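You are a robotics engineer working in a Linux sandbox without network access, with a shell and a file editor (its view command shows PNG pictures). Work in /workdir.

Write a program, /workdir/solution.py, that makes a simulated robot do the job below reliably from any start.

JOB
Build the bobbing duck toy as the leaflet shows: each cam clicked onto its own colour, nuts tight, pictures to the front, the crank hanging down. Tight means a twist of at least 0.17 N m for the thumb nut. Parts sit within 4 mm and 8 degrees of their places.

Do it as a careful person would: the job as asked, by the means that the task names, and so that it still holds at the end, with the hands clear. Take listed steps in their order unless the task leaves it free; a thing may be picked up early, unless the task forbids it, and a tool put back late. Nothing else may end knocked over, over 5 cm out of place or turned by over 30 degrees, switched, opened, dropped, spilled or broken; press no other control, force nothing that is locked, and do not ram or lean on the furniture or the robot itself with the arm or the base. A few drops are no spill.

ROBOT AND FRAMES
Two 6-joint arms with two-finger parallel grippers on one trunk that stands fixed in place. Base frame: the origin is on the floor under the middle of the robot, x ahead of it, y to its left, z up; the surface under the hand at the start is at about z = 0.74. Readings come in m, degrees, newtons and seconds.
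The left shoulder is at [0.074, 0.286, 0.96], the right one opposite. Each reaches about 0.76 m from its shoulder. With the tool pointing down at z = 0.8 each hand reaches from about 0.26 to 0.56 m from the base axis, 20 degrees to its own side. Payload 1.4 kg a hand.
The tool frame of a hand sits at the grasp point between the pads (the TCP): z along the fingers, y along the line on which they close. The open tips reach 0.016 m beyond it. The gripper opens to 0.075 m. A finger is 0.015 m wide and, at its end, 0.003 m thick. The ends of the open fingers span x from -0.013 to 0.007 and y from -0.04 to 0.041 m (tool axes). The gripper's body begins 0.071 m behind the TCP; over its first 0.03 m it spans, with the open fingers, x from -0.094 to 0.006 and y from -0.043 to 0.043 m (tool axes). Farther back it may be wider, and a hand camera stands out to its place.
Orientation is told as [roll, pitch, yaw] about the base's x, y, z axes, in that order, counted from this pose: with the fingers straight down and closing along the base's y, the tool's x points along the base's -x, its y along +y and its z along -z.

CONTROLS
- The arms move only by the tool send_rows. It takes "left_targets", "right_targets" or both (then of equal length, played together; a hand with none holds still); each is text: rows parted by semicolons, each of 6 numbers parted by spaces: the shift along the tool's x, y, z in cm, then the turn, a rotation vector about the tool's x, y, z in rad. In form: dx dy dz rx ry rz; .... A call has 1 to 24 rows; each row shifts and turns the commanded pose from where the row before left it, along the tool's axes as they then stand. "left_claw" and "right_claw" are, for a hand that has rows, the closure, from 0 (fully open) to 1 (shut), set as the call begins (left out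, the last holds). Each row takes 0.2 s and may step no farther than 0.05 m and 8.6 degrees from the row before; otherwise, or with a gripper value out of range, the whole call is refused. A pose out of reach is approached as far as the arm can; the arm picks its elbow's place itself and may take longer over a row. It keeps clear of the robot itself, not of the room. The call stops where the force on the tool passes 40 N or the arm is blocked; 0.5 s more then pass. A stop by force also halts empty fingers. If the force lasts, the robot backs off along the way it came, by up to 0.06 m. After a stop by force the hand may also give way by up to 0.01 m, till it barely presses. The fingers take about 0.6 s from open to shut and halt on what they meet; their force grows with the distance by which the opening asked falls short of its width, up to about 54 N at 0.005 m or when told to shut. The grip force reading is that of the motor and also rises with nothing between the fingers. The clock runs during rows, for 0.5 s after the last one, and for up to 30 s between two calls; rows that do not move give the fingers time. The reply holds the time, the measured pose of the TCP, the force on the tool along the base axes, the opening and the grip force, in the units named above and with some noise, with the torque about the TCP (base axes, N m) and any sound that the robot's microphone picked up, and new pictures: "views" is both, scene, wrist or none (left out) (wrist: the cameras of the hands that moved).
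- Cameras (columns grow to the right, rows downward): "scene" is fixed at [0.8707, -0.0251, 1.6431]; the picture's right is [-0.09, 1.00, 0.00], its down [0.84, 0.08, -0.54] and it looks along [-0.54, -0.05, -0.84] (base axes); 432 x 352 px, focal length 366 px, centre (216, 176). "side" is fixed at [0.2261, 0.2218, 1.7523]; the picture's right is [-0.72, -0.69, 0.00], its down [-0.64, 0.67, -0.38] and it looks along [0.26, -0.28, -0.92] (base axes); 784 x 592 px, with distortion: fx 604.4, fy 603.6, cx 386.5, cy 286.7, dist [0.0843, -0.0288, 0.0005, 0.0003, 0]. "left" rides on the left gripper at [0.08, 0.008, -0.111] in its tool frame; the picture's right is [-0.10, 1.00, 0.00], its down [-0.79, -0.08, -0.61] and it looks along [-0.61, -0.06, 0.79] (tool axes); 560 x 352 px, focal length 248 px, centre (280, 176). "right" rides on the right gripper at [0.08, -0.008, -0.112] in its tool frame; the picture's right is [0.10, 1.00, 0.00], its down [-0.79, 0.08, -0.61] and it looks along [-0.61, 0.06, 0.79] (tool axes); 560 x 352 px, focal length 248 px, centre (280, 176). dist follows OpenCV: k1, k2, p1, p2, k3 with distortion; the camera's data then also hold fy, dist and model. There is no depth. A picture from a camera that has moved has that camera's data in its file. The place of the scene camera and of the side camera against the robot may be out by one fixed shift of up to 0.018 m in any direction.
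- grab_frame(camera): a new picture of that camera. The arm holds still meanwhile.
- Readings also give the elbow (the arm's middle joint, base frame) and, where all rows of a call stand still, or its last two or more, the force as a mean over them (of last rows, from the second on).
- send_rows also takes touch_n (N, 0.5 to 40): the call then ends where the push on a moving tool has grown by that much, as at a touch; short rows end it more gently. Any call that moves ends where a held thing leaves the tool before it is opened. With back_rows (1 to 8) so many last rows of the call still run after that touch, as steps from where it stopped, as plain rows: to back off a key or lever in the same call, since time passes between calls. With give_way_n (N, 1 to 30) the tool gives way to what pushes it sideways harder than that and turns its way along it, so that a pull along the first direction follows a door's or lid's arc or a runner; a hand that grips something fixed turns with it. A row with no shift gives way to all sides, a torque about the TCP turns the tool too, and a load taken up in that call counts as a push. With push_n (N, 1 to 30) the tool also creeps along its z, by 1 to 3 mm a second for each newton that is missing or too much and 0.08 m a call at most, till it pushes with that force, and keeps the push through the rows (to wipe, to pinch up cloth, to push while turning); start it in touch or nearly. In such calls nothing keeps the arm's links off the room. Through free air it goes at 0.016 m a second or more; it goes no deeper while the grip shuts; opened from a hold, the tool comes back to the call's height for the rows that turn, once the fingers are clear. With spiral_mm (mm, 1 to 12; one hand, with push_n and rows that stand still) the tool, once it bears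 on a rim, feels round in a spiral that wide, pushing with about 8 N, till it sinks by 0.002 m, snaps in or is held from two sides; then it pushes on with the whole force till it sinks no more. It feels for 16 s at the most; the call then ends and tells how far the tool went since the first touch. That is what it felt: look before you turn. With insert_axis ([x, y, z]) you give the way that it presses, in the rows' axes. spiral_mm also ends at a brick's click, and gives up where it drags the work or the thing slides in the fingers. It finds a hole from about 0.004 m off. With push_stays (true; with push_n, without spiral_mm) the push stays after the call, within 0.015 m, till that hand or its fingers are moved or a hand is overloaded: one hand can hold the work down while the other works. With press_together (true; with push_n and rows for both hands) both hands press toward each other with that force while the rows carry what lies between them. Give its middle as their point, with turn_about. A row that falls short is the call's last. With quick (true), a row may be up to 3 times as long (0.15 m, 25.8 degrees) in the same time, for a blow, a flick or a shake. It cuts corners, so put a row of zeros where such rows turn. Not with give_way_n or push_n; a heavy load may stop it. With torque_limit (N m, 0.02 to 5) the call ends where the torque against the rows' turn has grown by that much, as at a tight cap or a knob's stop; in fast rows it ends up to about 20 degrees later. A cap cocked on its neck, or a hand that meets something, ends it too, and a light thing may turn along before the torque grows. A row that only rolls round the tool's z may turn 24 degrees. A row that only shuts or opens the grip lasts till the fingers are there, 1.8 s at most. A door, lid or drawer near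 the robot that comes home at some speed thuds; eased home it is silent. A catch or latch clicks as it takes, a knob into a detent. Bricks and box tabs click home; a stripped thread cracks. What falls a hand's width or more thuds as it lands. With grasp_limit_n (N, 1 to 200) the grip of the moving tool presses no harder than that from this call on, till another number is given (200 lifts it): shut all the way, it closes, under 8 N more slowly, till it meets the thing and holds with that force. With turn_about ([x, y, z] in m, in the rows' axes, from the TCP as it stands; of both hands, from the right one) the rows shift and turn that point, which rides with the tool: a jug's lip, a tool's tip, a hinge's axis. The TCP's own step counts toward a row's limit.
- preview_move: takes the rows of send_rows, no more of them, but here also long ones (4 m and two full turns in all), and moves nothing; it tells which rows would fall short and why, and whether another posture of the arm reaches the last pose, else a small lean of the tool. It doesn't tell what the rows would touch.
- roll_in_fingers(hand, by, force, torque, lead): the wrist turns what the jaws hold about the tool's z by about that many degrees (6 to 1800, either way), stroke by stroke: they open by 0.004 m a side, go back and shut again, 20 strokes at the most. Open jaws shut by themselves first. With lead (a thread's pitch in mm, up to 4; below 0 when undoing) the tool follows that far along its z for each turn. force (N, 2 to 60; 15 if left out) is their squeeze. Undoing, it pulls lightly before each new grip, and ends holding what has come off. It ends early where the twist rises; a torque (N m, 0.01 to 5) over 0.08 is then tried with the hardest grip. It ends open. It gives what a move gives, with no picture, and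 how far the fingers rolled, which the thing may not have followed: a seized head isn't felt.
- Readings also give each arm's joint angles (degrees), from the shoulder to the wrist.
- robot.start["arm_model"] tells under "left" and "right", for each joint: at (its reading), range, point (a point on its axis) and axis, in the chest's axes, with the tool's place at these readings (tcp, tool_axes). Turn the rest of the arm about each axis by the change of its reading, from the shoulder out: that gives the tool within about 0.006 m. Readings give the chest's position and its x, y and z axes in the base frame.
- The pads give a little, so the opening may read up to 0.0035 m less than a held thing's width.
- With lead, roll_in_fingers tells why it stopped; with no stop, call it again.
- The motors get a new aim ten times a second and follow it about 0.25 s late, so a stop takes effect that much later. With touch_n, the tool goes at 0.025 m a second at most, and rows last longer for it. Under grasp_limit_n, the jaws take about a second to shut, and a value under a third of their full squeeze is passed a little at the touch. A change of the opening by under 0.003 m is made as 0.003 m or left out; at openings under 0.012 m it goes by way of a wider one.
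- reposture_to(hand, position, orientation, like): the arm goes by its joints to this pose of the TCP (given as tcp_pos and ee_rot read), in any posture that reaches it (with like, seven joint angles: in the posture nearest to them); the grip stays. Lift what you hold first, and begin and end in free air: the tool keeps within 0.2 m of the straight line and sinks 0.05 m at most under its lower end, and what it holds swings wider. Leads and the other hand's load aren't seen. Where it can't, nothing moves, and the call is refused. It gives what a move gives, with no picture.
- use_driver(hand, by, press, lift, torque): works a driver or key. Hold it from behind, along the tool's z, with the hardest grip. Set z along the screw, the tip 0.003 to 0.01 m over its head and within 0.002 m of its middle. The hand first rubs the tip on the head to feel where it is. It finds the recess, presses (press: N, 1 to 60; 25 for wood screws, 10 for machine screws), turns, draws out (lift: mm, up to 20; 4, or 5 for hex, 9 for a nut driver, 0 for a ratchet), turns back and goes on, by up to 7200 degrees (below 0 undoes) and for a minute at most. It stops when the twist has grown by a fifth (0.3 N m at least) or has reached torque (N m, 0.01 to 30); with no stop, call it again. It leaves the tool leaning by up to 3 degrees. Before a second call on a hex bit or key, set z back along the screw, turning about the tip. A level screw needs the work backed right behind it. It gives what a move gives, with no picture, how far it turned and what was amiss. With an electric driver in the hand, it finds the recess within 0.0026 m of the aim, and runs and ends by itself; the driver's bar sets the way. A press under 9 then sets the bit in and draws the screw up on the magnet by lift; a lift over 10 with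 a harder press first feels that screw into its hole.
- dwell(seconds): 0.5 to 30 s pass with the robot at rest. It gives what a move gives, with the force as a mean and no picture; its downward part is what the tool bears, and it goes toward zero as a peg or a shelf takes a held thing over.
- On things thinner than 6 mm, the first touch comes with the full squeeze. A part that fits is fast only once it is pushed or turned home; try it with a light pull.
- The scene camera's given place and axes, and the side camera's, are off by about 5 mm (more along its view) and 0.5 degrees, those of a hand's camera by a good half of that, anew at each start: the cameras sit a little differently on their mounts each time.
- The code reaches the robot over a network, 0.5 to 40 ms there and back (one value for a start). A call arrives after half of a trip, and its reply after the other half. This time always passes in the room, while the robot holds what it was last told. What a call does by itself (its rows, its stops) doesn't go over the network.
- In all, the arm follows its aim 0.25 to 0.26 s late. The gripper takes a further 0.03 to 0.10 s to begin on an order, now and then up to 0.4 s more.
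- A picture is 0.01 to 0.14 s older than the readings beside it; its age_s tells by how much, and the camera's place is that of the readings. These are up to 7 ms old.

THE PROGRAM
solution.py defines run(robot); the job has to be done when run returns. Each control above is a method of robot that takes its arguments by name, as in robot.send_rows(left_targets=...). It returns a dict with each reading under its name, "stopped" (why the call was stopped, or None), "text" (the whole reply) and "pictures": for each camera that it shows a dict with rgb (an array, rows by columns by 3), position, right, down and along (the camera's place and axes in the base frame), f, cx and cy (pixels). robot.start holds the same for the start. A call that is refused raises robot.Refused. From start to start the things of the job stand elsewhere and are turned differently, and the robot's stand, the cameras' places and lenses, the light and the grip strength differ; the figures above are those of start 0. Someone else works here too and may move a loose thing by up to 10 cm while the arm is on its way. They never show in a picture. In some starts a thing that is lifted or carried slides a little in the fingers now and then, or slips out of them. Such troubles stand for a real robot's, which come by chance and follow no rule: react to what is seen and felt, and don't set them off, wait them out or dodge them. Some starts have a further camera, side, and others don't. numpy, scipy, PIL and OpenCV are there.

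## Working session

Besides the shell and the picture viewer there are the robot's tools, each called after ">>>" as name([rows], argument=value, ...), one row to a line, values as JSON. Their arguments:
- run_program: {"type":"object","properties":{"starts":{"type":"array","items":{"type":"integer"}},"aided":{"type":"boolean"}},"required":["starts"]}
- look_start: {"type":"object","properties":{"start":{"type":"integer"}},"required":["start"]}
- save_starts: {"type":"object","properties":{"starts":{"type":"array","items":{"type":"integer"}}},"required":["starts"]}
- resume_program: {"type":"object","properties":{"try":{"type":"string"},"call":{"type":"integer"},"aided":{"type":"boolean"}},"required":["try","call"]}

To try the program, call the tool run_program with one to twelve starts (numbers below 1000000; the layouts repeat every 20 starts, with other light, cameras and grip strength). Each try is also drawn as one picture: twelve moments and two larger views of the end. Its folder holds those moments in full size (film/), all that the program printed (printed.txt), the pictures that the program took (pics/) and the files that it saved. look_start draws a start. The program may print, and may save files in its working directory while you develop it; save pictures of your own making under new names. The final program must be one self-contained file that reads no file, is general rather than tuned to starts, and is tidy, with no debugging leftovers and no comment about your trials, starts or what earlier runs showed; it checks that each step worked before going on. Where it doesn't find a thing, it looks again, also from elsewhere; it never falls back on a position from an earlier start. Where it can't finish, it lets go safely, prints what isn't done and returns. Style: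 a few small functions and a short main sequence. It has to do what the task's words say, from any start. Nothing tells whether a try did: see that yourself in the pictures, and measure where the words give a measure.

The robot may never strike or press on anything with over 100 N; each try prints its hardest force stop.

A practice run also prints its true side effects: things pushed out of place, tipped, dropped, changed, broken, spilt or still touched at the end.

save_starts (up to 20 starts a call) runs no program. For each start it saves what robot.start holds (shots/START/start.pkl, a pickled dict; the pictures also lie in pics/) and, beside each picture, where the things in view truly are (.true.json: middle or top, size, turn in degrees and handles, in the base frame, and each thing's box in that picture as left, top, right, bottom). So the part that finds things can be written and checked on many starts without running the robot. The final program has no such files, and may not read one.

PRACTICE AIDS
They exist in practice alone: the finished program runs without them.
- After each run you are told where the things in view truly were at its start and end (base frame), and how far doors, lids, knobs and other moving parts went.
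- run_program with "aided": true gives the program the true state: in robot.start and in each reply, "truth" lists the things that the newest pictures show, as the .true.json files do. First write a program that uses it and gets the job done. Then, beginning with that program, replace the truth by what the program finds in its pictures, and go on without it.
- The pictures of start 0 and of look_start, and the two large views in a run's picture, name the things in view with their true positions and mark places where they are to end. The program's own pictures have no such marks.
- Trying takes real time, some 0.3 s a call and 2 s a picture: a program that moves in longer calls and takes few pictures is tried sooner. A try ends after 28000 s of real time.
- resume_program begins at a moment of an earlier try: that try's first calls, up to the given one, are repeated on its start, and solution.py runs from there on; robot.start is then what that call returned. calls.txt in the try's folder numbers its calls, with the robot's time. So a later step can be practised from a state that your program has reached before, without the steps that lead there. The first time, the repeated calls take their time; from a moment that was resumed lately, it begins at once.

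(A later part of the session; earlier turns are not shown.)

>>> run_program(starts=[120,121,122,123,124,125,126,127,128,129,132,136])

```text
start 120: the program ran to its end; ended at 1597 s after 887 calls; force stops 0; side effects: none; picture: runs/051_start120/film.png
truly, at the start (base frame, m): side cheek middle [0.534, 0.26, 0.792], turned -90.0 degrees; side cheek middle [0.534, 0.16, 0.792], turned -90.0 degrees; crankshaft middle [0.529, -0.061, 0.778], turned -90.0 degrees; pond deck middle [0.274, -0.06, 0.757], turned -90.0 degrees; push rod middle [0.534, -0.27, 0.789], turned -90.0 degrees; rod duck middle [0.374, -0.259, 0.765], turned -90.0 degrees; push rod middle [0.534, -0.33, 0.789], turned -90.0 degrees; rod duck middle [0.368, -0.314, 0.765], turned 160.0 degrees; push rod middle [0.534, -0.39, 0.789], turned -90.0 degrees; rod duck middle [0.374, -0.403, 0.765], turned -90.0 degrees; teal wave crest middle [0.399, 0.23, 0.767], turned -90.0 degrees; blue wave crest middle [0.464, 0.23, 0.772], turned -90.0 degrees; bulrush middle [0.329, 0.275, 0.793], turned -90.0 degrees; bulrush middle [0.329, 0.145, 0.793], turned -90.0 degrees; card frog middle [0.329, 0.21, 0.774], turned -90.0 degrees; red cam middle [0.459, -0.395, 0.765], turned -90.0 degrees
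truly, at the end (base frame, m): side cheek middle [0.413, 0.039, 0.795], turned 179.0 degrees; side cheek middle [0.411, -0.161, 0.795], turned 180.0 degrees; crankshaft middle [0.412, -0.076, 0.792], turned -91.0 degrees; pond deck middle [0.412, -0.06, 0.845], turned -90.0 degrees; push rod middle [0.413, -0.015, 0.866], turned -90.0 degrees; rod duck middle [0.411, -0.104, 0.897], turned -90.0 degrees; push rod middle [0.413, -0.06, 0.858], turned -90.0 degrees; rod duck middle [0.414, -0.014, 0.908], turned -90.0 degrees; push rod middle [0.411, -0.105, 0.855], turned -90.0 degrees; rod duck middle [0.415, -0.059, 0.9], turned -90.0 degrees; teal wave crest middle [0.393, -0.06, 0.856], turned -90.0 degrees; blue wave crest middle [0.431, -0.06, 0.861], turned -90.0 degrees; bulrush middle [0.365, 0.012, 0.796], turned -91.0 degrees; bulrush middle [0.363, -0.132, 0.796], turned -91.0 degrees; card frog middle [0.364, -0.06, 0.777], turned -91.0 degrees; red cam middle [0.412, -0.016, 0.811], turned 90.0 degrees
The toy is built.

start 121: the program ran to its end; ended at 1790 s after 991 calls; force stops 0; side effects: none; picture: runs/051_start121/film.png
truly, at the start (base frame, m): side cheek middle [0.534, 0.36, 0.792], turned -90.0 degrees; side cheek middle [0.534, 0.26, 0.792], turned -90.0 degrees; crankshaft middle [0.529, 0.04, 0.778], turned -90.0 degrees; pond deck middle [0.274, 0.04, 0.757], turned -90.0 degrees; push rod middle [0.534, -0.17, 0.789], turned -90.0 degrees; rod duck middle [0.368, -0.175, 0.765], turned -112.0 degrees; push rod middle [0.534, -0.23, 0.789], turned -90.0 degrees; rod duck middle [0.391, -0.231, 0.765], turned 156.0 degrees; push rod middle [0.534, -0.29, 0.789], turned -90.0 degrees; rod duck middle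 [0.36, -0.292, 0.765], turned 6.0 degrees; teal wave crest middle [0.399, 0.33, 0.767], turned -90.0 degrees; blue wave crest middle [0.464, 0.33, 0.772], turned -90.0 degrees; bulrush middle [0.329, 0.375, 0.793], turned -90.0 degrees; bulrush middle [0.329, 0.245, 0.793], turned -90.0 degrees; card frog middle [0.329, 0.31, 0.774], turned -90.0 degrees; red cam middle [0.459, -0.295, 0.765], turned -90.0 degrees
truly, at the end (base frame, m): side cheek middle [0.413, 0.139, 0.795], turned 180.0 degrees; side cheek middle [0.412, -0.06, 0.795], turned 180.0 degrees; crankshaft middle [0.413, 0.025, 0.792], turned -90.0 degrees; pond deck middle [0.412, 0.039, 0.845], turned -90.0 degrees; push rod middle [0.413, 0.084, 0.866], turned -90.0 degrees; rod duck middle [0.411, -0.004, 0.897], turned -90.0 degrees; push rod middle [0.412, 0.039, 0.858], turned -90.0 degrees; rod duck middle [0.414, 0.085, 0.908], turned -91.0 degrees; push rod middle [0.411, -0.006, 0.855], turned -90.0 degrees; rod duck middle [0.413, 0.04, 0.9], turned -90.0 degrees; teal wave crest middle [0.393, 0.039, 0.856], turned -90.0 degrees; blue wave crest middle [0.431, 0.039, 0.861], turned -90.0 degrees; bulrush middle [0.365, 0.111, 0.796], turned -90.0 degrees; bulrush middle [0.363, -0.033, 0.796], turned -90.0 degrees; card frog middle [0.364, 0.039, 0.777], turned -90.0 degrees; red cam middle [0.413, 0.085, 0.811], turned 90.0 degrees
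The toy is built.

start 122: the program ran to its end; ended at 1802 s after 1026 calls; force stops 0; side effects: none; picture: runs/051_start122/film.png
truly, at the start (base frame, m): side cheek middle [0.534, 0.31, 0.792], turned -90.0 degrees; side cheek middle [0.534, 0.21, 0.792], turned -90.0 degrees; crankshaft middle [0.529, -0.01, 0.778], turned -90.0 degrees; pond deck middle [0.274, -0.01, 0.757], turned -90.0 degrees; push rod middle [0.534, -0.22, 0.789], turned -90.0 degrees; rod duck middle [0.374, -0.209, 0.765], turned -90.0 degrees; push rod middle [0.534, -0.28, 0.789], turned -90.0 degrees; rod duck middle [0.38, -0.272, 0.765], turned -108.0 degrees; push rod middle [0.534, -0.34, 0.789], turned -90.0 degrees; rod duck middle [0.374, -0.353, 0.765], turned -90.0 degrees; teal wave crest middle [0.399, 0.28, 0.767], turned -90.0 degrees; blue wave crest middle [0.464, 0.28, 0.772], turned -90.0 degrees; bulrush middle [0.329, 0.325, 0.793], turned -90.0 degrees; bulrush middle [0.329, 0.195, 0.793], turned -90.0 degrees; card frog middle [0.329, 0.26, 0.774], turned -90.0 degrees; red cam middle [0.459, -0.345, 0.765], turned -90.0 degrees
truly, at the end (base frame, m): side cheek middle [0.406, 0.09, 0.795], turned -179.0 degrees; side cheek middle [0.409, -0.109, 0.795], turned -179.0 degrees; crankshaft middle [0.408, -0.026, 0.792], turned -89.0 degrees; pond deck middle [0.408, -0.009, 0.845], turned -89.0 degrees; push rod middle [0.406, 0.036, 0.866], turned -89.0 degrees; rod duck middle [0.407, -0.052, 0.897], turned -89.0 degrees; push rod middle [0.407, -0.009, 0.858], turned -89.0 degrees; rod duck middle [0.406, -0.007, 0.9], turned -89.0 degrees; push rod middle [0.408, -0.054, 0.855], turned -89.0 degrees; rod duck middle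 [0.405, 0.037, 0.908], turned -89.0 degrees; teal wave crest middle [0.389, -0.008, 0.856], turned -89.0 degrees; blue wave crest middle [0.427, -0.008, 0.861], turned -89.0 degrees; bulrush middle [0.359, 0.062, 0.796], turned -89.0 degrees; bulrush middle [0.361, -0.082, 0.796], turned -89.0 degrees; card frog middle [0.36, -0.01, 0.777], turned -89.0 degrees; red cam middle [0.408, 0.035, 0.811], turned 91.0 degrees
The toy is built.

start 123: the program ran to its end; ended at 1698 s after 917 calls; force stops 0; side effects: none; picture: runs/051_start123/film.png
truly, at the start (base frame, m): side cheek middle [0.484, 0.41, 0.792], turned -90.0 degrees; side cheek middle [0.484, 0.31, 0.792], turned -90.0 degrees; crankshaft middle [0.479, 0.09, 0.778], turned -90.0 degrees; pond deck middle [0.224, 0.09, 0.757], turned -90.0 degrees; push rod middle [0.484, -0.12, 0.789], turned -90.0 degrees; rod duck middle [0.324, -0.109, 0.765], turned -90.0 degrees; push rod middle [0.484, -0.18, 0.789], turned -90.0 degrees; rod duck middle [0.341, -0.182, 0.765], turned -36.0 degrees; push rod middle [0.484, -0.24, 0.789], turned -90.0 degrees; rod duck middle [0.314, -0.243, 0.765], turned 145.0 degrees; teal wave crest middle [0.349, 0.38, 0.767], turned -90.0 degrees; blue wave crest middle [0.414, 0.38, 0.772], turned -90.0 degrees; bulrush middle [0.279, 0.425, 0.793], turned -90.0 degrees; bulrush middle [0.279, 0.295, 0.793], turned -90.0 degrees; card frog middle [0.279, 0.36, 0.774], turned -90.0 degrees; red cam middle [0.409, -0.245, 0.765], turned -90.0 degrees
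truly, at the end (base frame, m): side cheek middle [0.357, 0.191, 0.795], turned 0.0 degrees; side cheek middle [0.359, -0.009, 0.795], turned -179.0 degrees; crankshaft middle [0.358, 0.076, 0.792], turned -89.0 degrees; pond deck middle [0.358, 0.092, 0.845], turned -90.0 degrees; push rod middle [0.358, 0.136, 0.866], turned -90.0 degrees; rod duck middle [0.357, 0.092, 0.9], turned -90.0 degrees; push rod middle [0.357, 0.091, 0.858], turned -90.0 degrees; rod duck middle [0.36, 0.137, 0.908], turned -89.0 degrees; push rod middle [0.358, 0.047, 0.855], turned 0.0 degrees; rod duck middle [0.358, 0.047, 0.897], turned -90.0 degrees; teal wave crest middle [0.338, 0.092, 0.856], turned -90.0 degrees; blue wave crest middle [0.376, 0.092, 0.861], turned -90.0 degrees; bulrush middle [0.31, 0.163, 0.796], turned -90.0 degrees; bulrush middle [0.311, 0.018, 0.796], turned -91.0 degrees; card frog middle [0.31, 0.091, 0.777], turned -90.0 degrees; red cam middle [0.358, 0.137, 0.811], turned -90.0 degrees
The toy is built.

start 124: the program ran to its end; ended at 1722 s after 995 calls; force stops 0; side effects: none; picture: runs/051_start124/film.png
truly, at the start (base frame, m): side cheek middle [0.484, 0.26, 0.792], turned -90.0 degrees; side cheek middle [0.484, 0.16, 0.792], turned -90.0 degrees; crankshaft middle [0.479, -0.061, 0.778], turned -90.0 degrees; pond deck middle [0.224, -0.06, 0.757], turned -90.0 degrees; push rod middle [0.484, -0.27, 0.789], turned -90.0 degrees; rod duck middle [0.324, -0.259, 0.765], turned -90.0 degrees; push rod middle [0.484, -0.33, 0.789], turned -90.0 degrees; rod duck middle [0.304, -0.331, 0.765], turned -90.0 degrees; push rod middle [0.484, -0.39, 0.789], turned -90.0 degrees; rod duck middle [0.324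, -0.403, 0.765], turned -90.0 degrees; teal wave crest middle [0.349, 0.23, 0.767], turned -90.0 degrees; blue wave crest middle [0.414, 0.23, 0.772], turned -90.0 degrees; bulrush middle [0.279, 0.275, 0.793], turned -90.0 degrees; bulrush middle [0.279, 0.145, 0.793], turned -90.0 degrees; card frog middle [0.279, 0.21, 0.774], turned -90.0 degrees; red cam middle [0.409, -0.395, 0.765], turned -90.0 degrees
truly, at the end (base frame, m): side cheek middle [0.362, 0.042, 0.795], turned -180.0 degrees; side cheek middle [0.362, -0.158, 0.795], turned -180.0 degrees; crankshaft middle [0.363, -0.074, 0.792], turned -90.0 degrees; pond deck middle [0.361, -0.058, 0.845], turned -90.0 degrees; push rod middle [0.362, -0.013, 0.866], turned -1.0 degrees; rod duck middle [0.36, -0.102, 0.897], turned -90.0 degrees; push rod middle [0.361, -0.058, 0.858], turned 0.0 degrees; rod duck middle [0.364, -0.011, 0.908], turned -91.0 degrees; push rod middle [0.361, -0.103, 0.855], turned 0.0 degrees; rod duck middle [0.359, -0.057, 0.9], turned -90.0 degrees; teal wave crest middle [0.342, -0.058, 0.856], turned -90.0 degrees; blue wave crest middle [0.38, -0.058, 0.861], turned -90.0 degrees; bulrush middle [0.314, 0.013, 0.796], turned -90.0 degrees; bulrush middle [0.314, -0.131, 0.796], turned -90.0 degrees; card frog middle [0.314, -0.058, 0.777], turned -90.0 degrees; red cam middle [0.362, -0.014, 0.811], turned 90.0 degrees
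The toy is built.

start 125: the program ran to its end; ended at 1657 s after 926 calls; force stops 0; side effects: none; picture: runs/051_start125/film.png
truly, at the start (base frame, m): side cheek middle [0.484, 0.26, 0.792], turned -90.0 degrees; side cheek middle [0.484, 0.16, 0.792], turned -90.0 degrees; crankshaft middle [0.479, -0.061, 0.778], turned -90.0 degrees; pond deck middle [0.224, -0.06, 0.757], turned -90.0 degrees; push rod middle [0.484, -0.27, 0.789], turned -90.0 degrees; rod duck middle [0.324, -0.259, 0.765], turned -90.0 degrees; push rod middle [0.484, -0.33, 0.789], turned -90.0 degrees; rod duck middle [0.313, -0.318, 0.765], turned 20.0 degrees; push rod middle [0.484, -0.39, 0.789], turned -90.0 degrees; rod duck middle [0.324, -0.403, 0.765], turned -90.0 degrees; teal wave crest middle [0.349, 0.23, 0.767], turned -90.0 degrees; blue wave crest middle [0.414, 0.23, 0.772], turned -90.0 degrees; bulrush middle [0.279, 0.275, 0.793], turned -90.0 degrees; bulrush middle [0.279, 0.145, 0.793], turned -90.0 degrees; card frog middle [0.279, 0.21, 0.774], turned -90.0 degrees; red cam middle [0.409, -0.395, 0.765], turned -90.0 degrees
truly, at the end (base frame, m): side cheek middle [0.358, 0.04, 0.795], turned -179.0 degrees; side cheek middle [0.361, -0.16, 0.795], turned -179.0 degrees; crankshaft middle [0.36, -0.076, 0.792], turned -89.0 degrees; pond deck middle [0.359, -0.059, 0.845], turned -89.0 degrees; push rod middle [0.359, -0.014, 0.866], turned 1.0 degrees; rod duck middle [0.36, -0.013, 0.908], turned -89.0 degrees; push rod middle [0.358, -0.059, 0.858], turned 1.0 degrees; rod duck middle [0.358, -0.104, 0.897], turned -89.0 degrees; push rod middle [0.359, -0.104, 0.855], turned 1.0 degrees; rod duck middle [0.357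, -0.058, 0.9], turned -89.0 degrees; teal wave crest middle [0.34, -0.06, 0.856], turned -89.0 degrees; blue wave crest middle [0.378, -0.059, 0.861], turned -89.0 degrees; bulrush middle [0.311, 0.012, 0.796], turned -90.0 degrees; bulrush middle [0.312, -0.133, 0.796], turned -90.0 degrees; card frog middle [0.311, -0.06, 0.777], turned -90.0 degrees; red cam middle [0.359, -0.015, 0.811], turned 90.0 degrees
The toy is built.

start 126: the program ran to its end; ended at 1554 s after 894 calls; force stops 0; side effects: none; picture: runs/051_start126/film.png
truly, at the start (base frame, m): side cheek middle [0.534, 0.26, 0.792], turned -90.0 degrees; side cheek middle [0.534, 0.16, 0.792], turned -90.0 degrees; crankshaft middle [0.529, -0.06, 0.778], turned -90.0 degrees; pond deck middle [0.274, -0.06, 0.757], turned -90.0 degrees; push rod middle [0.534, -0.27, 0.789], turned -90.0 degrees; rod duck middle [0.374, -0.259, 0.765], turned -90.0 degrees; push rod middle [0.534, -0.33, 0.789], turned -90.0 degrees; rod duck middle [0.354, -0.331, 0.765], turned -90.0 degrees; push rod middle [0.534, -0.39, 0.789], turned -90.0 degrees; rod duck middle [0.374, -0.403, 0.765], turned -90.0 degrees; teal wave crest middle [0.399, 0.23, 0.767], turned -90.0 degrees; blue wave crest middle [0.464, 0.23, 0.772], turned -90.0 degrees; bulrush middle [0.329, 0.275, 0.793], turned -90.0 degrees; bulrush middle [0.329, 0.145, 0.793], turned -90.0 degrees; card frog middle [0.329, 0.21, 0.774], turned -90.0 degrees; red cam middle [0.459, -0.395, 0.765], turned -90.0 degrees
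truly, at the end (base frame, m): side cheek middle [0.409, 0.041, 0.795], turned -180.0 degrees; side cheek middle [0.411, -0.159, 0.795], turned -179.0 degrees; crankshaft middle [0.41, -0.074, 0.792], turned -89.0 degrees; pond deck middle [0.41, -0.058, 0.845], turned -89.0 degrees; push rod middle [0.41, -0.014, 0.866], turned 1.0 degrees; rod duck middle [0.412, -0.102, 0.897], turned -89.0 degrees; push rod middle [0.409, -0.059, 0.858], turned 1.0 degrees; rod duck middle [0.41, -0.013, 0.908], turned -89.0 degrees; push rod middle [0.411, -0.103, 0.855], turned 1.0 degrees; rod duck middle [0.409, -0.058, 0.9], turned -89.0 degrees; teal wave crest middle [0.391, -0.058, 0.856], turned -89.0 degrees; blue wave crest middle [0.429, -0.057, 0.861], turned -89.0 degrees; bulrush middle [0.362, 0.013, 0.796], turned -91.0 degrees; bulrush middle [0.362, -0.131, 0.796], turned -90.0 degrees; card frog middle [0.362, -0.059, 0.777], turned -90.0 degrees; red cam middle [0.41, -0.013, 0.811], turned -89.0 degrees
The toy is built.

start 127: the program ran to its end; ended at 1723 s after 947 calls; force stops 0; side effects: none; picture: runs/051_start127/film.png
truly, at the start (base frame, m): side cheek middle [0.484, 0.21, 0.792], turned -90.0 degrees; side cheek middle [0.484, 0.11, 0.792], turned -90.0 degrees; crankshaft middle [0.479, -0.11, 0.778], turned -90.0 degrees; pond deck middle [0.224, -0.11, 0.757], turned -90.0 degrees; push rod middle [0.484, -0.32, 0.789], turned -90.0 degrees; rod duck middle [0.309, -0.3, 0.765], turned -67.0 degrees; push rod middle [0.484, -0.38, 0.789], turned -90.0 degrees; rod duck middle [0.332, -0.368, 0.765], turned -89.0 degrees; push rod middle [0.484, -0.44, 0.789], turned -90.0 degrees; rod duck middle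 [0.324, -0.453, 0.765], turned -90.0 degrees; teal wave crest middle [0.349, 0.18, 0.767], turned -90.0 degrees; blue wave crest middle [0.414, 0.18, 0.772], turned -90.0 degrees; bulrush middle [0.279, 0.225, 0.793], turned -90.0 degrees; bulrush middle [0.279, 0.095, 0.793], turned -90.0 degrees; card frog middle [0.279, 0.16, 0.774], turned -90.0 degrees; red cam middle [0.409, -0.445, 0.765], turned -90.0 degrees
truly, at the end (base frame, m): side cheek middle [0.356, -0.009, 0.795], turned -179.0 degrees; side cheek middle [0.359, -0.209, 0.795], turned 1.0 degrees; crankshaft middle [0.358, -0.124, 0.792], turned -89.0 degrees; pond deck middle [0.356, -0.109, 0.845], turned -89.0 degrees; push rod middle [0.355, -0.064, 0.866], turned 1.0 degrees; rod duck middle [0.353, -0.063, 0.908], turned -90.0 degrees; push rod middle [0.356, -0.108, 0.858], turned 1.0 degrees; rod duck middle [0.354, -0.107, 0.9], turned -89.0 degrees; push rod middle [0.356, -0.154, 0.855], turned 1.0 degrees; rod duck middle [0.355, -0.152, 0.897], turned -89.0 degrees; teal wave crest middle [0.337, -0.108, 0.856], turned -90.0 degrees; blue wave crest middle [0.375, -0.108, 0.861], turned -90.0 degrees; bulrush middle [0.308, -0.038, 0.796], turned -89.0 degrees; bulrush middle [0.31, -0.181, 0.796], turned -89.0 degrees; card frog middle [0.309, -0.11, 0.777], turned -89.0 degrees; red cam middle [0.357, -0.064, 0.811], turned 91.0 degrees
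The toy is built.

start 128: the program ran to its end; ended at 1693 s after 937 calls; force stops 0; side effects: none; picture: runs/051_start128/film.png
truly, at the start (base frame, m): side cheek middle [0.534, 0.26, 0.792], turned -90.0 degrees; side cheek middle [0.534, 0.16, 0.792], turned -90.0 degrees; crankshaft middle [0.529, -0.061, 0.778], turned -90.0 degrees; pond deck middle [0.274, -0.06, 0.757], turned -90.0 degrees; push rod middle [0.534, -0.27, 0.789], turned -90.0 degrees; rod duck middle [0.374, -0.259, 0.765], turned -90.0 degrees; push rod middle [0.534, -0.33, 0.789], turned -90.0 degrees; rod duck middle [0.354, -0.331, 0.765], turned -90.0 degrees; push rod middle [0.534, -0.39, 0.789], turned -90.0 degrees; rod duck middle [0.374, -0.403, 0.765], turned -90.0 degrees; teal wave crest middle [0.399, 0.23, 0.767], turned -90.0 degrees; blue wave crest middle [0.464, 0.23, 0.772], turned -90.0 degrees; bulrush middle [0.329, 0.275, 0.793], turned -90.0 degrees; bulrush middle [0.329, 0.145, 0.793], turned -90.0 degrees; card frog middle [0.329, 0.21, 0.774], turned -90.0 degrees; red cam middle [0.459, -0.395, 0.765], turned -90.0 degrees
truly, at the end (base frame, m): side cheek middle [0.409, 0.043, 0.795], turned -179.0 degrees; side cheek middle [0.414, -0.157, 0.795], turned -179.0 degrees; crankshaft middle [0.412, -0.073, 0.792], turned -89.0 degrees; pond deck middle [0.411, -0.056, 0.845], turned -89.0 degrees; push rod middle [0.411, -0.011, 0.866], turned 1.0 degrees; rod duck middle [0.414, -0.1, 0.897], turned -89.0 degrees; push rod middle [0.412, -0.056, 0.858], turned 1.0 degrees; rod duck middle [0.412, -0.01, 0.908], turned -89.0 degrees; push rod middle [0.413, -0.101, 0.855], turned -89.0 degrees; rod duck middle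 [0.414, -0.055, 0.9], turned -89.0 degrees; teal wave crest middle [0.392, -0.057, 0.856], turned -89.0 degrees; blue wave crest middle [0.43, -0.055, 0.861], turned -89.0 degrees; bulrush middle [0.362, 0.014, 0.796], turned -89.0 degrees; bulrush middle [0.365, -0.129, 0.796], turned -89.0 degrees; card frog middle [0.364, -0.058, 0.777], turned -89.0 degrees; red cam middle [0.411, -0.012, 0.811], turned 92.0 degrees
The toy is built.

start 129: the program ran to its end; ended at 1665 s after 925 calls; force stops 0; side effects: none; picture: runs/051_start129/film.png
truly, at the start (base frame, m): side cheek middle [0.484, 0.31, 0.792], turned -90.0 degrees; side cheek middle [0.484, 0.21, 0.792], turned -90.0 degrees; crankshaft middle [0.479, -0.011, 0.778], turned -90.0 degrees; pond deck middle [0.224, -0.01, 0.757], turned -90.0 degrees; push rod middle [0.484, -0.22, 0.789], turned -90.0 degrees; rod duck middle [0.324, -0.209, 0.765], turned -90.0 degrees; push rod middle [0.484, -0.28, 0.789], turned -90.0 degrees; rod duck middle [0.304, -0.281, 0.765], turned -90.0 degrees; push rod middle [0.484, -0.34, 0.789], turned -90.0 degrees; rod duck middle [0.324, -0.353, 0.765], turned -90.0 degrees; teal wave crest middle [0.349, 0.28, 0.767], turned -90.0 degrees; blue wave crest middle [0.414, 0.28, 0.772], turned -90.0 degrees; bulrush middle [0.279, 0.325, 0.793], turned -90.0 degrees; bulrush middle [0.279, 0.195, 0.793], turned -90.0 degrees; card frog middle [0.279, 0.26, 0.774], turned -90.0 degrees; red cam middle [0.409, -0.345, 0.765], turned -90.0 degrees
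truly, at the end (base frame, m): side cheek middle [0.356, 0.092, 0.795], turned -179.0 degrees; side cheek middle [0.361, -0.108, 0.795], turned -179.0 degrees; crankshaft middle [0.359, -0.024, 0.792], turned -89.0 degrees; pond deck middle [0.358, -0.007, 0.845], turned -89.0 degrees; push rod middle [0.356, 0.038, 0.866], turned 1.0 degrees; rod duck middle [0.359, -0.051, 0.897], turned -89.0 degrees; push rod middle [0.357, -0.008, 0.858], turned 1.0 degrees; rod duck middle [0.356, -0.007, 0.9], turned -88.0 degrees; push rod middle [0.359, -0.053, 0.855], turned 1.0 degrees; rod duck middle [0.354, 0.039, 0.908], turned -88.0 degrees; teal wave crest middle [0.338, -0.008, 0.856], turned -89.0 degrees; blue wave crest middle [0.376, -0.006, 0.861], turned -89.0 degrees; bulrush middle [0.309, 0.063, 0.796], turned -88.0 degrees; bulrush middle [0.312, -0.08, 0.796], turned -89.0 degrees; card frog middle [0.31, -0.009, 0.777], turned -89.0 degrees; red cam middle [0.358, 0.037, 0.811], turned 92.0 degrees
The toy is built.

start 132: the program ran to its end; ended at 1727 s after 945 calls; force stops 0; side effects: none; picture: runs/051_start132/film.png
truly, at the start (base frame, m): side cheek middle [0.484, 0.26, 0.792], turned -90.0 degrees; side cheek middle [0.484, 0.16, 0.792], turned -90.0 degrees; crankshaft middle [0.479, -0.061, 0.778], turned -90.0 degrees; pond deck middle [0.224, -0.06, 0.757], turned -90.0 degrees; push rod middle [0.484, -0.27, 0.789], turned -90.0 degrees; rod duck middle [0.324, -0.259, 0.765], turned -90.0 degrees; push rod middle [0.484, -0.33, 0.789], turned -90.0 degrees; rod duck middle [0.304, -0.331, 0.765], turned -90.0 degrees; push rod middle [0.484, -0.39, 0.789], turned -90.0 degrees; rod duck middle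 [0.324, -0.403, 0.765], turned -90.0 degrees; teal wave crest middle [0.349, 0.23, 0.767], turned -90.0 degrees; blue wave crest middle [0.414, 0.23, 0.772], turned -90.0 degrees; bulrush middle [0.279, 0.275, 0.793], turned -90.0 degrees; bulrush middle [0.279, 0.145, 0.793], turned -90.0 degrees; card frog middle [0.279, 0.21, 0.774], turned -90.0 degrees; red cam middle [0.402, -0.409, 0.754], turned 160.0 degrees
truly, at the end (base frame, m): side cheek middle [0.368, 0.01, 0.795], turned 177.0 degrees; side cheek middle [0.36, -0.19, 0.795], turned 178.0 degrees; crankshaft middle [0.364, -0.106, 0.792], turned -92.0 degrees; pond deck middle [0.364, -0.09, 0.845], turned -92.0 degrees; push rod middle [0.366, -0.045, 0.866], turned -2.0 degrees; rod duck middle [0.361, -0.134, 0.897], turned -92.0 degrees; push rod middle [0.364, -0.09, 0.858], turned -2.0 degrees; rod duck middle [0.366, -0.089, 0.9], turned -92.0 degrees; push rod middle [0.361, -0.135, 0.855], turned -92.0 degrees; rod duck middle [0.367, -0.044, 0.908], turned -92.0 degrees; teal wave crest middle [0.345, -0.088, 0.856], turned -93.0 degrees; blue wave crest middle [0.383, -0.09, 0.861], turned -92.0 degrees; bulrush middle [0.319, -0.016, 0.796], turned -93.0 degrees; bulrush middle [0.313, -0.161, 0.796], turned -93.0 degrees; card frog middle [0.316, -0.088, 0.777], turned -93.0 degrees; red cam middle [0.366, -0.046, 0.811], turned -92.0 degrees
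The toy is built.

start 136: the program ran to its end; ended at 1997 s after 815 calls; force stops 0; side effects: none; picture: runs/051_start136/film.png
truly, at the start (base frame, m): side cheek middle [0.484, 0.36, 0.792], turned -90.0 degrees; side cheek middle [0.484, 0.26, 0.792], turned -90.0 degrees; crankshaft middle [0.479, 0.039, 0.778], turned -90.0 degrees; pond deck middle [0.224, 0.04, 0.757], turned -90.0 degrees; push rod middle [0.484, -0.17, 0.789], turned -90.0 degrees; rod duck middle [0.324, -0.159, 0.765], turned -90.0 degrees; push rod middle [0.484, -0.23, 0.789], turned -90.0 degrees; rod duck middle [0.323, -0.245, 0.765], turned 39.0 degrees; push rod middle [0.484, -0.29, 0.789], turned -90.0 degrees; rod duck middle [0.324, -0.303, 0.765], turned -90.0 degrees; teal wave crest middle [0.349, 0.33, 0.767], turned -90.0 degrees; blue wave crest middle [0.414, 0.33, 0.772], turned -90.0 degrees; bulrush middle [0.279, 0.375, 0.793], turned -90.0 degrees; bulrush middle [0.279, 0.245, 0.793], turned -90.0 degrees; card frog middle [0.279, 0.31, 0.774], turned -90.0 degrees; red cam middle [0.409, -0.295, 0.765], turned -90.0 degrees
truly, at the end (base frame, m): side cheek middle [0.354, 0.143, 0.795], turned -178.0 degrees; side cheek middle [0.362, -0.057, 0.795], turned -178.0 degrees; crankshaft middle [0.358, 0.028, 0.792], turned -88.0 degrees; pond deck middle [0.357, 0.044, 0.845], turned -88.0 degrees; push rod middle [0.354, 0.088, 0.866], turned -88.0 degrees; rod duck middle [0.324, -0.159, 0.765], turned -90.0 degrees; push rod middle [0.356, 0.044, 0.858], turned 2.0 degrees; rod duck middle [0.351, 0.089, 0.908], turned -88.0 degrees; push rod middle [0.358, -0.002, 0.855], turned 2.0 degrees; rod duck middle [0.312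, -0.303, 0.765], turned -179.0 degrees; teal wave crest middle [0.338, 0.042, 0.856], turned -88.0 degrees; blue wave crest middle [0.376, 0.045, 0.861], turned -88.0 degrees; bulrush middle [0.279, 0.375, 0.793], turned -90.0 degrees; bulrush middle [0.279, 0.245, 0.793], turned -90.0 degrees; card frog middle [0.279, 0.31, 0.774], turned -90.0 degrees; red cam middle [0.356, 0.089, 0.811], turned 92.0 degrees
Not done: green cam's duck, blue cam's duck, right bulrush, left bulrush, card frog, the hanging crank
```

```bash
cd /workdir && python3 dev/sm.py 51
```

```text
== 051_start120 rchee1 lchee1 cshaf2 bcam1 gcam2 rcam1 pdeck1 lnut1 rnut1 twave1 nwave1 rrod1 grod1 brod1 rduck1 gduck1 
  [730] !the blue cam's duck has slid in the fingers p0 + bduck2 rbulr1 lbulr1 cfrog4 
  t=1597 END real 2205 cpu 171
== 051_start121 rchee2 lchee1 cshaf1 bcam1 gcam11 rcam4 pdeck1 lnut1 rnut1 twave1 nwave1 rrod1 grod1 brod2 rduck2 
  [818] NOT HOME green cam's duck (-145.2 -60.2 -135.1 | -0.0 0.2 30.0) p1 gduck1 bduck3 rbulr1 lbulr2 cfrog1 
  t=1790 END real 2556 cpu 219
== 051_start122 rchee1 lchee2 cshaf1 bcam2 gcam5 rcam2 pdeck1 lnut1 rnut2 twave1 nwave1 rrod3 grod1 brod1 
  [754] !the red cam's duck is not where it was p0 rduck1 gduck2 bduck3 rbulr2 lbulr1 cfrog1 
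  t=1802 END real 2459 cpu 195
== 051_start123 rchee1 lchee1 cshaf1 
  [112] NOT HOME blue cam (-87.0 -218.9 -33.9 | -0.0 0.0 -150.2) p0 bcam4 gcam1 rcam1 pdeck1 lnut2 rnut1 twave1 nwave1 rrod1 grod1 brod1 rduck1 gduck1 bduck1 rbulr3 lbulr3 cfrog1 
  t=1698 END real 2328 cpu 207
== 051_start124 rchee1 lchee2 cshaf1 
  [130] NOT HOME blue cam (-88.7 -298.1 -33.6 | -0.1 -0.0 -179.9) p0 bcam1 gcam1 rcam1 pdeck1 lnut2 rnut1 twave1 nwave1 rrod8 grod6 brod1 rduck1 gduck1 bduck1 rbulr1 lbulr1 cfrog1 
  t=1722 END real 2403 cpu 214
== 051_start125 rchee1 lchee1 cshaf1 bcam2 gcam1 rcam2 pdeck1 lnut1 rnut1 twave2 nwave1 rrod2 grod2 brod1 rduck1 gduck1 bduck1 rbulr1 lbulr1 cfrog4 
  t=1657 END real 2277 cpu 176
== 051_start126 rchee1 lchee1 cshaf1 bcam1 gcam2 rcam1 pdeck1 lnut1 rnut1 twave1 nwave1 rrod1 grod1 brod2 rduck1 
  [734] !the green cam's duck is not where it was p0 gduck1 bduck1 rbulr1 lbulr1 cfrog1 
  t=1554 END real 2107 cpu 165
== 051_start127 rchee2 lchee1 cshaf1 bcam3 gcam1 rcam3 pdeck1 lnut1 rnut2 twave1 nwave1 rrod1 grod1 brod1 rduck1 gduck2 
  [764] !the blue cam's duck is not where it was p0 bduck1 rbulr3 lbulr1 cfrog1 
  t=1723 END real 2350 cpu 197
== 051_start128 rchee1 lchee1 cshaf1 bcam1 
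  [143] NOT HOME green cam (-90.5 -341.0 -49.3 | 90.0 0.0 -0.2) p0 
  [168] NOT HOME green cam (-92.1 -344.4 -42.0 | 0.0 0.1 0.0) p0 gcam2 rcam1 pdeck1 lnut1 
  [432] !the right nut is not where it was p0 rnut2 twave1 nwave1 rrod1 grod1 brod2 rduck4 gduck1 bduck1 rbulr1 lbulr1 cfrog2 
  t=1693 END real 2376 cpu 237
== 051_start129 rchee1 lchee1 cshaf1 bcam2 gcam3 rcam1 pdeck1 lnut1 rnut1 twave1 nwave1 rrod1 grod2 brod1 rduck1 gduck1 bduck1 rbulr1 lbulr1 cfrog1 
  t=1665 END real 2266 cpu 173
== 051_start132 
  [25] !the toy has shifted p0 rchee1 lchee2 cshaf1 bcam1 gcam3 
  [209] NOT HOME red cam (40.7 -278.7 -50.0 | 89.9 1.9 1.7) p0 
  [233] NOT HOME red cam (41.3 -285.8 -46.6 | 0.0 0.2 62.0) p0 rcam4 pdeck1 lnut1 rnut1 twave1 nwave1 rrod1 grod1 brod1 rduck2 gduck1 bduck1 rbulr1 lbulr1 cfrog1 
  t=1727 END real 2404 cpu 236
== 051_start136 rchee1 lchee1 cshaf1 bcam3 
  [143] !the green cam is not where it was p0 
  [145] NOT HOME green cam (50.5 -204.6 -42.8 | 0.1 0.2 0.3) p0 gcam1 rcam1 pdeck1 lnut1 
  [389] !the right nut is not where it was p0 
  [402] NOT HOME right nut (-172.7 -154.7 -103.5 | -0.1 0.3 -1.5) p0 rnut2 twave1 nwave1 rrod1 grod2 brod1 
  [728] NOT HOME red cam's duck (-119.6 -316.8 -143.3 | -0.1 0.3 -2.2) p1 rduck1 
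  [770] !the green cam's duck has slid in the fingers p0 + 
  [780] !no way was found to carry the green cam's duck p0 + + + + + + + + + + + + + <stop@809> 
  t=1997 END real 4035 cpu 1560
```

```bash
cd /workdir; ls; wc -l src/*; ls runs | tail -15; cat dev/lg.sh
```

```text
build.py
dev
exp
pics
runs
shots
solution.py
src
start0
tmp
    16 src/00_head.py
   132 src/10_geometry.py
   210 src/20_model.py
   103 src/30_vision.py
   104 src/31_edges.py
   163 src/32_fit.py
   143 src/35_search.py
   104 src/40_kinematics.py
   228 src/45_hand.py
    58 src/50_planning.py
   318 src/60_bench.py
   160 src/65_plans.py
   187 src/70_handling.py
   154 src/75_fastening.py
   167 src/90_main.py
  2247 total
050_start117
050_start118
050_start119
051_start120
051_start121
051_start122
051_start123
051_start124
051_start125
051_start126
051_start127
051_start128
051_start129
051_start132
051_start136
#!/bin/bash
# lg.sh RUN START FROM TO [exclude-regex]
awk -F'[][ ]' -v a=$3 -v b=$4 '$2>=a && $2<=b' /workdir/runs/$(printf %03d $1)_start$2/log.txt | grep -v "${5:-CHECKPOINT\|PRINT}" | sed 's/-0\.0\b/0/g; s/\b0\.0\b/0/g; s/  */ /g' | cut -c1-${W:-150}
```

```bash
cd /workdir; dev/lg.sh 51 136 745 815 | cut -c1-260 | head -150
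```

```text
[745 1431] slide_in [0. 0.] from (0.3 0 14.0 | -0.1 -0.1 -0.1)
[747 1433] press 4 ((0, 0, 0),) (-0.9 -1.1 1.7 | -0.3 0.3 -0.1) -> (0.3 -0.5 -1.3 | 0 -0.2 -0.2) [-0.5, 0.4, 4.5]
[747 1433] slide_in -> True (0.3 -0.5 -1.3 | 0 -0.2 -0.2)
[752 1439] LOOK 131 r (-0.1 0 0.1 | 0 0 0) 0.76/313 0.97/216 1.00/42 
[752 1439] fit red cam's duck ok 0.76/96 (-2.0 -1.2 -0.2 | 1.7 -2.7 0.3) s2
[752 1439] fit red cam's duck NO 0.81/81 (0 0 0 | 0 0 0) s0
[752 1439] DONE red cam's duck (-0.7 0.6 -0.1 | 0 -0.1 0.1)
[755 1448] LOOK 132 r (1.2 1.3 -0.2 | 0.3 -0.3 0.1) 0.87/631 0.84/90 1.00/91 
[755 1448] search green cam's duck (-35.5 -345.2 1.0 | -0.1 -0.4 -0.6) 2.3s
[755 1448] take green cam's duck right w17 lean 15 leeway 24
[758 1457] LOOK 133 r (-0.7 0.1 0.1 | -0.1 0.1 -0.1) 0.88/753 1.00/167 0.66/58 1.4s
[758 1457] fit green cam's duck ok 0.82/75 (0.4 -1.0 0 | 0.1 0 1.0) s1
[761 1462] LOOK 134 r (0.1 0.5 -0.2 | 0 0 0.1) 0.89/696 0.88/139 
[761 1462] fit green cam's duck ok 0.82/90 (0 -0.2 0 | 0 0 -0.5) s0
[765 1467] take -> width 16.3/16.3 grasp off (0.3 0 0.3 | 0 0 0)
[765 1467] put green cam's duck -> green cam's rod (0 0 65.5 | 0 0 0)
[767 1473] LOOK 135 r (1.3 -1.4 -0.3 | -0.2 -0.1 -0.1) 0.82/448 0.97/122 1.00/77 base(0 0.6 0 | 0 0 -0.2) 
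[767 1473] fit green cam's duck NO 0.55/50 (0 0 0 | 0 0 0) s0
[767 1473] fit green cam's duck NO 0.59/49 (0 0 0 | 0 0 0) s0
[767 1473] fit green cam's duck NO 0.49/50 (0 0 0 | 0 0 0) s0
[767 1473] fit green cam's duck NO 0.49/54 (0 0 0 | 0 0 0) s0
[767 1473] fit green cam's duck NO 0.18/61 (0 0 0 | 0 0 0) s0
[767 1473] fit green cam's duck NO 0.22/60 (0 0 0 | 0 0 0) s0
[767 1473] fit green cam's duck NO 0.14/60 (0 0 0 | 0 0 0) s0
[767 1473] fit green cam's duck NO 0.25/63 (0 0 0 | 0 0 0) s0
[767 1473] fit green cam's duck NO 0.62/56 (0 0 0 | 0 0 0) s0
[767 1473] fit green cam's rod ok 0.86/32 (0.4 -0.7 0 | -1.5 -0.9 -0.1) s1
[770 1478] LOOK 136 r (0.2 -0.4 -0.1 | -0.1 0 -0.1) 0.77/478 0.98/123 1.00/49 
[770 1478] fit green cam's duck NO 0.50/45 (0 0 0 | 0 0 0) s0
[770 1478] fit green cam's duck NO 0.53/40 (0 0 0 | 0 0 0) s0
[770 1478] fit green cam's duck NO 0.51/38 (0 0 0 | 0 0 0) s0
[770 1478] fit green cam's duck NO 0.22/55 (0 0 0 | 0 0 0) s0
[770 1478] fit green cam's duck NO 0.19/57 (0 0 0 | 0 0 0) s0
[770 1478] fit green cam's duck NO 0.12/64 (0 0 0 | 0 0 0) s0
[770 1478] fit green cam's duck NO 0.20/69 (0 0 0 | 0 0 0) s0
[770 1478] fit green cam's duck NO 0.27/69 (0 0 0 | 0 0 0) s0
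[770 1478] fit green cam's duck ok 0.60/63 (0.6 -9.7 -8.8 | -8.1 -0.3 0) s4
[770 1478] TROUBLE the green cam's duck has slid in the fingers
[774 1493] LOOK 137 l (0.9 0.5 0.2 | -0.1 0 0.1) 0.93/288 0.98/315 0.92/52 
[774 1493] fit green cam's rod ok 0.82/45 (0.2 -0.6 -0.1 | -1.4 -0.6 -0.5) s1
[774 1493] put green cam's duck -> green cam's rod (0 0 65.5 | 0 0 0)
[777 1505] LOOK 138 r (-0.3 -0.1 0.1 | 0 0 0) 0.78/380 0.97/146 1.00/56 
[777 1505] fit green cam's duck NO 0.57/64 (0 0 0 | 0 0 0) s0
[777 1505] fit green cam's duck NO 0.56/63 (0 0 0 | 0 0 0) s0
[777 1505] fit green cam's duck NO 0.49/56 (0 0 0 | 0 0 0) s0
[777 1505] fit green cam's duck NO 0.49/56 (0 0 0 | 0 0 0) s0
[777 1505] fit green cam's duck NO 0.24/62 (0 0 0 | 0 0 0) s0
[777 1505] fit green cam's duck NO 0.24/62 (0 0 0 | 0 0 0) s0
[777 1505] fit green cam's duck NO 0.27/59 (0 0 0 | 0 0 0) s0
[777 1505] fit green cam's duck NO 0.34/59 (0 0 0 | 0 0 0) s0
[777 1505] fit green cam's duck NO 0.61/44 (0 0 0 | 0 0 0) s0
[777 1505] fit green cam's duck ok 0.57/58 (0.2 -1.8 1.1 | -1.2 0.1 0.2) s1
[777 1505] fit green cam's duck NO 0.55/61 (0 0 0 | 0 0 0) s0
[777 1505] fit green cam's duck ok 0.58/61 (0.4 -12.5 1.0 | -30.4 -0.6 -0.5) s3
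[777 1505] fit green cam's duck NO 0.38/55 (0 0 0 | 0 0 0) s0
[777 1505] fit green cam's duck NO 0.44/47 (0 0 0 | 0 0 0) s0
[777 1505] fit green cam's duck NO 0.37/52 (0 0 0 | 0 0 0) s0
[777 1505] fit green cam's duck NO 0.42/47 (0 0 0 | 0 0 0) s0
[777 1505] fit green cam's duck NO 0.44/47 (0 0 0 | 0 0 0) s0
[777 1505] fit green cam's duck NO 0.43/48 (0 0 0 | 0 0 0) s0
[777 1505] fit green cam's duck NO 0.44/56 (0 0 0 | 0 0 0) s0
[777 1505] fit green cam's duck NO 0.44/57 (0 0 0 | 0 0 0) s0
[777 1505] fit green cam's duck ok 0.62/48 (-0.2 -4.4 10.0 | 26.6 0.7 0.6) s3
[777 1505] fit green cam's duck NO 0.38/43 (0 0 0 | 0 0 0) s0
[777 1505] fit green cam's duck NO 0.42/50 (0 0 0 | 0 0 0) s0
[777 1505] fit green cam's duck ok 0.62/48 (-0.5 12.2 7.2 | -18.1 -0.5 -0.2) s3
[777 1505] fit green cam's duck ok 0.64/48 (0.1 -6.5 1.5 | 32.9 0.6 0.7) s4
[777 1505] fit green cam's duck ok 0.64/48 (-0.1 -1.7 4.9 | 18.0 0.3 0.4) s3
[777 1505] fit green cam's duck ok 0.71/58 (0.3 -2.4 11.3 | -15.9 -0.8 0.1) s2
[777 1505] fit green cam's duck ok 0.65/49 (-0.3 4.4 14.9 | -11.8 -0.4 -0.1) s3
[777 1505] fit green cam's duck ok 0.81/49 (0.4 0.2 3.5 | 14.1 0.1 0.7) s3
[777 1505] fit green cam's duck ok 0.80/50 (0.2 -0.4 9.5 | -0.8 -0.3 0.5) s2
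[777 1505] fit green cam's duck ok 0.78/50 (0.2 -2.6 15.2 | -15.7 -0.7 0.2) s2
[777 1505] fit green cam's duck ok 0.65/32 (-0.1 0.7 18.4 | -16.1 -0.7 -0.4) s4
[777 1505] fit green cam's duck NO 0.50/47 (0 0 0 | 0 0 0) s0
[777 1505] TROUBLE the green cam's duck has slid in the fingers
[780 1528] LOOK 139 l (0.1 0.1 0.3 | 0 0 0) 0.94/301 0.99/319 0.89/57 
[780 1528] fit green cam's rod ok 0.78/46 (0.3 -0.5 -0.1 | -1.2 -0.7 -0.2) s1
[780 1528] TROUBLE no way was found to carry the green cam's duck
[782 1560] LOOK 140 l (-0.3 -0.1 -0.1 | 0 0 -0.1) 0.96/295 0.97/312 0.96/49 
[782 1560] fit green cam's rod ok 0.89/42 (1.6 -0.6 -0.1 | -1.5 -3.3 -0.8) s2
[782 1560] TROUBLE no way was found to carry the green cam's duck
[784 1592] LOOK 141 l (0 0.1 0 | 0 0 0) 0.95/287 0.98/318 0.98/55 
[784 1592] fit green cam's rod ok 0.79/43 (1.1 -0.6 -0.1 | -1.4 -2.4 -0.6) s1
[784 1592] TROUBLE no way was found to carry the green cam's duck
[786 1624] LOOK 142 l (-0.1 -0.1 0 | 0 0 0) 0.94/291 0.98/316 0.96/57 
[786 1624] fit green cam's rod ok 0.81/43 (1.4 -0.5 -0.1 | -1.3 -2.9 -0.6) s2
[786 1624] TROUBLE no way was found to carry the green cam's duck
[788 1657] LOOK 143 l (0.2 0.1 0 | 0 0 0) 0.95/281 0.99/318 0.96/55 
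[788 1657] fit green cam's rod ok 0.90/43 (1.5 -0.6 0 | -1.5 -3.2 -0.6) s2
[788 1657] TROUBLE no way was found to carry the green cam's duck
[790 1689] LOOK 144 l (-0.1 0 0 | 0 0 0) 0.94/269 0.97/306 0.94/51 
[790 1689] fit green cam's rod ok 0.84/45 (0.1 -0.6 -0.1 | -1.5 -0.3 -0.5) s1
[790 1689] TROUBLE no way was found to carry the green cam's duck
[792 1721] LOOK 145 l (-0.1 -0.1 0 | 0 0 0) 0.95/290 0.99/312 0.98/55 
[792 1721] fit green cam's rod ok 0.80/44 (0.6 -0.6 -0.1 | -1.5 -1.3 -0.6) s1
[792 1721] TROUBLE no way was found to carry the green cam's duck
[794 1754] LOOK 146 l (0 0.2 -0.2 | 0 0 0) 0.96/287 0.98/307 0.98/55 
[794 1754] fit green cam's rod ok 0.89/42 (1.6 -0.6 0 | -1.5 -3.4 -0.7) s2
[794 1754] TROUBLE no way was found to carry the green cam's duck
[796 1786] LOOK 147 l (0 0.1 0 | 0 0 0) 0.96/284 0.98/308 0.98/56 
[796 1786] fit green cam's rod ok 0.90/43 (1.6 -0.6 0 | -1.5 -3.3 -0.6) s2
[796 1786] TROUBLE no way was found to carry the green cam's duck
[798 1818] LOOK 148 l (0.2 0 0.1 | 0 0 0) 0.97/296 0.97/309 0.98/53 
[798 1818] fit green cam's rod ok 0.76/45 (-0.1 -0.5 -0.1 | -1.3 0.1 -0.6) s1
[798 1818] TROUBLE no way was found to carry the green cam's duck
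[800 1850] LOOK 149 l (0 0 -0.1 | 0 0 0) 0.96/294 0.98/306 0.93/55 
[800 1850] fit green cam's rod ok 0.82/45 (1.3 -0.5 0 | -1.3 -2.9 -0.8) s2
[800 1850] TROUBLE no way was found to carry the green cam's duck
[802 1883] LOOK 150 l (0 0 0 | 0 0 0) 0.95/279 0.98/306 0.96/57 
[802 1883] fit green cam's rod ok 0.86/44 (1.5 -0.6 0 | -1.5 -3.2 -0.6) s2
[802 1883] TROUBLE no way was found to carry the green cam's duck
[804 1915] LOOK 151 l (0 0 0 | 0 0 0) 0.96/293 0.97/304 0.95/56 
[804 1915] fit green cam's rod ok 0.87/42 (1.6 -0.6 0 | -1.5 -3.4 -0.7) s2
[804 1915] TROUBLE no way was found to carry the green cam's duck
[806 1947] LOOK 152 l (0 -0.1 0.1 | 0 0 0) 0.95/285 0.98/306 0.94/54 
[806 1947] fit green cam's rod ok 0.71/44 (1.0 -0.6 -0.1 | -1.4 -2.2 -0.6) s1
[806 1947] TROUBLE no way was found to carry the green cam's duck
[809 1987] STOPPED send_rows stopped in row 5 (right hand): the force on the tool changed by as much as was asked; the commanded pose now lies on the 
[815 1997] END real 4035 cpu 1560
```

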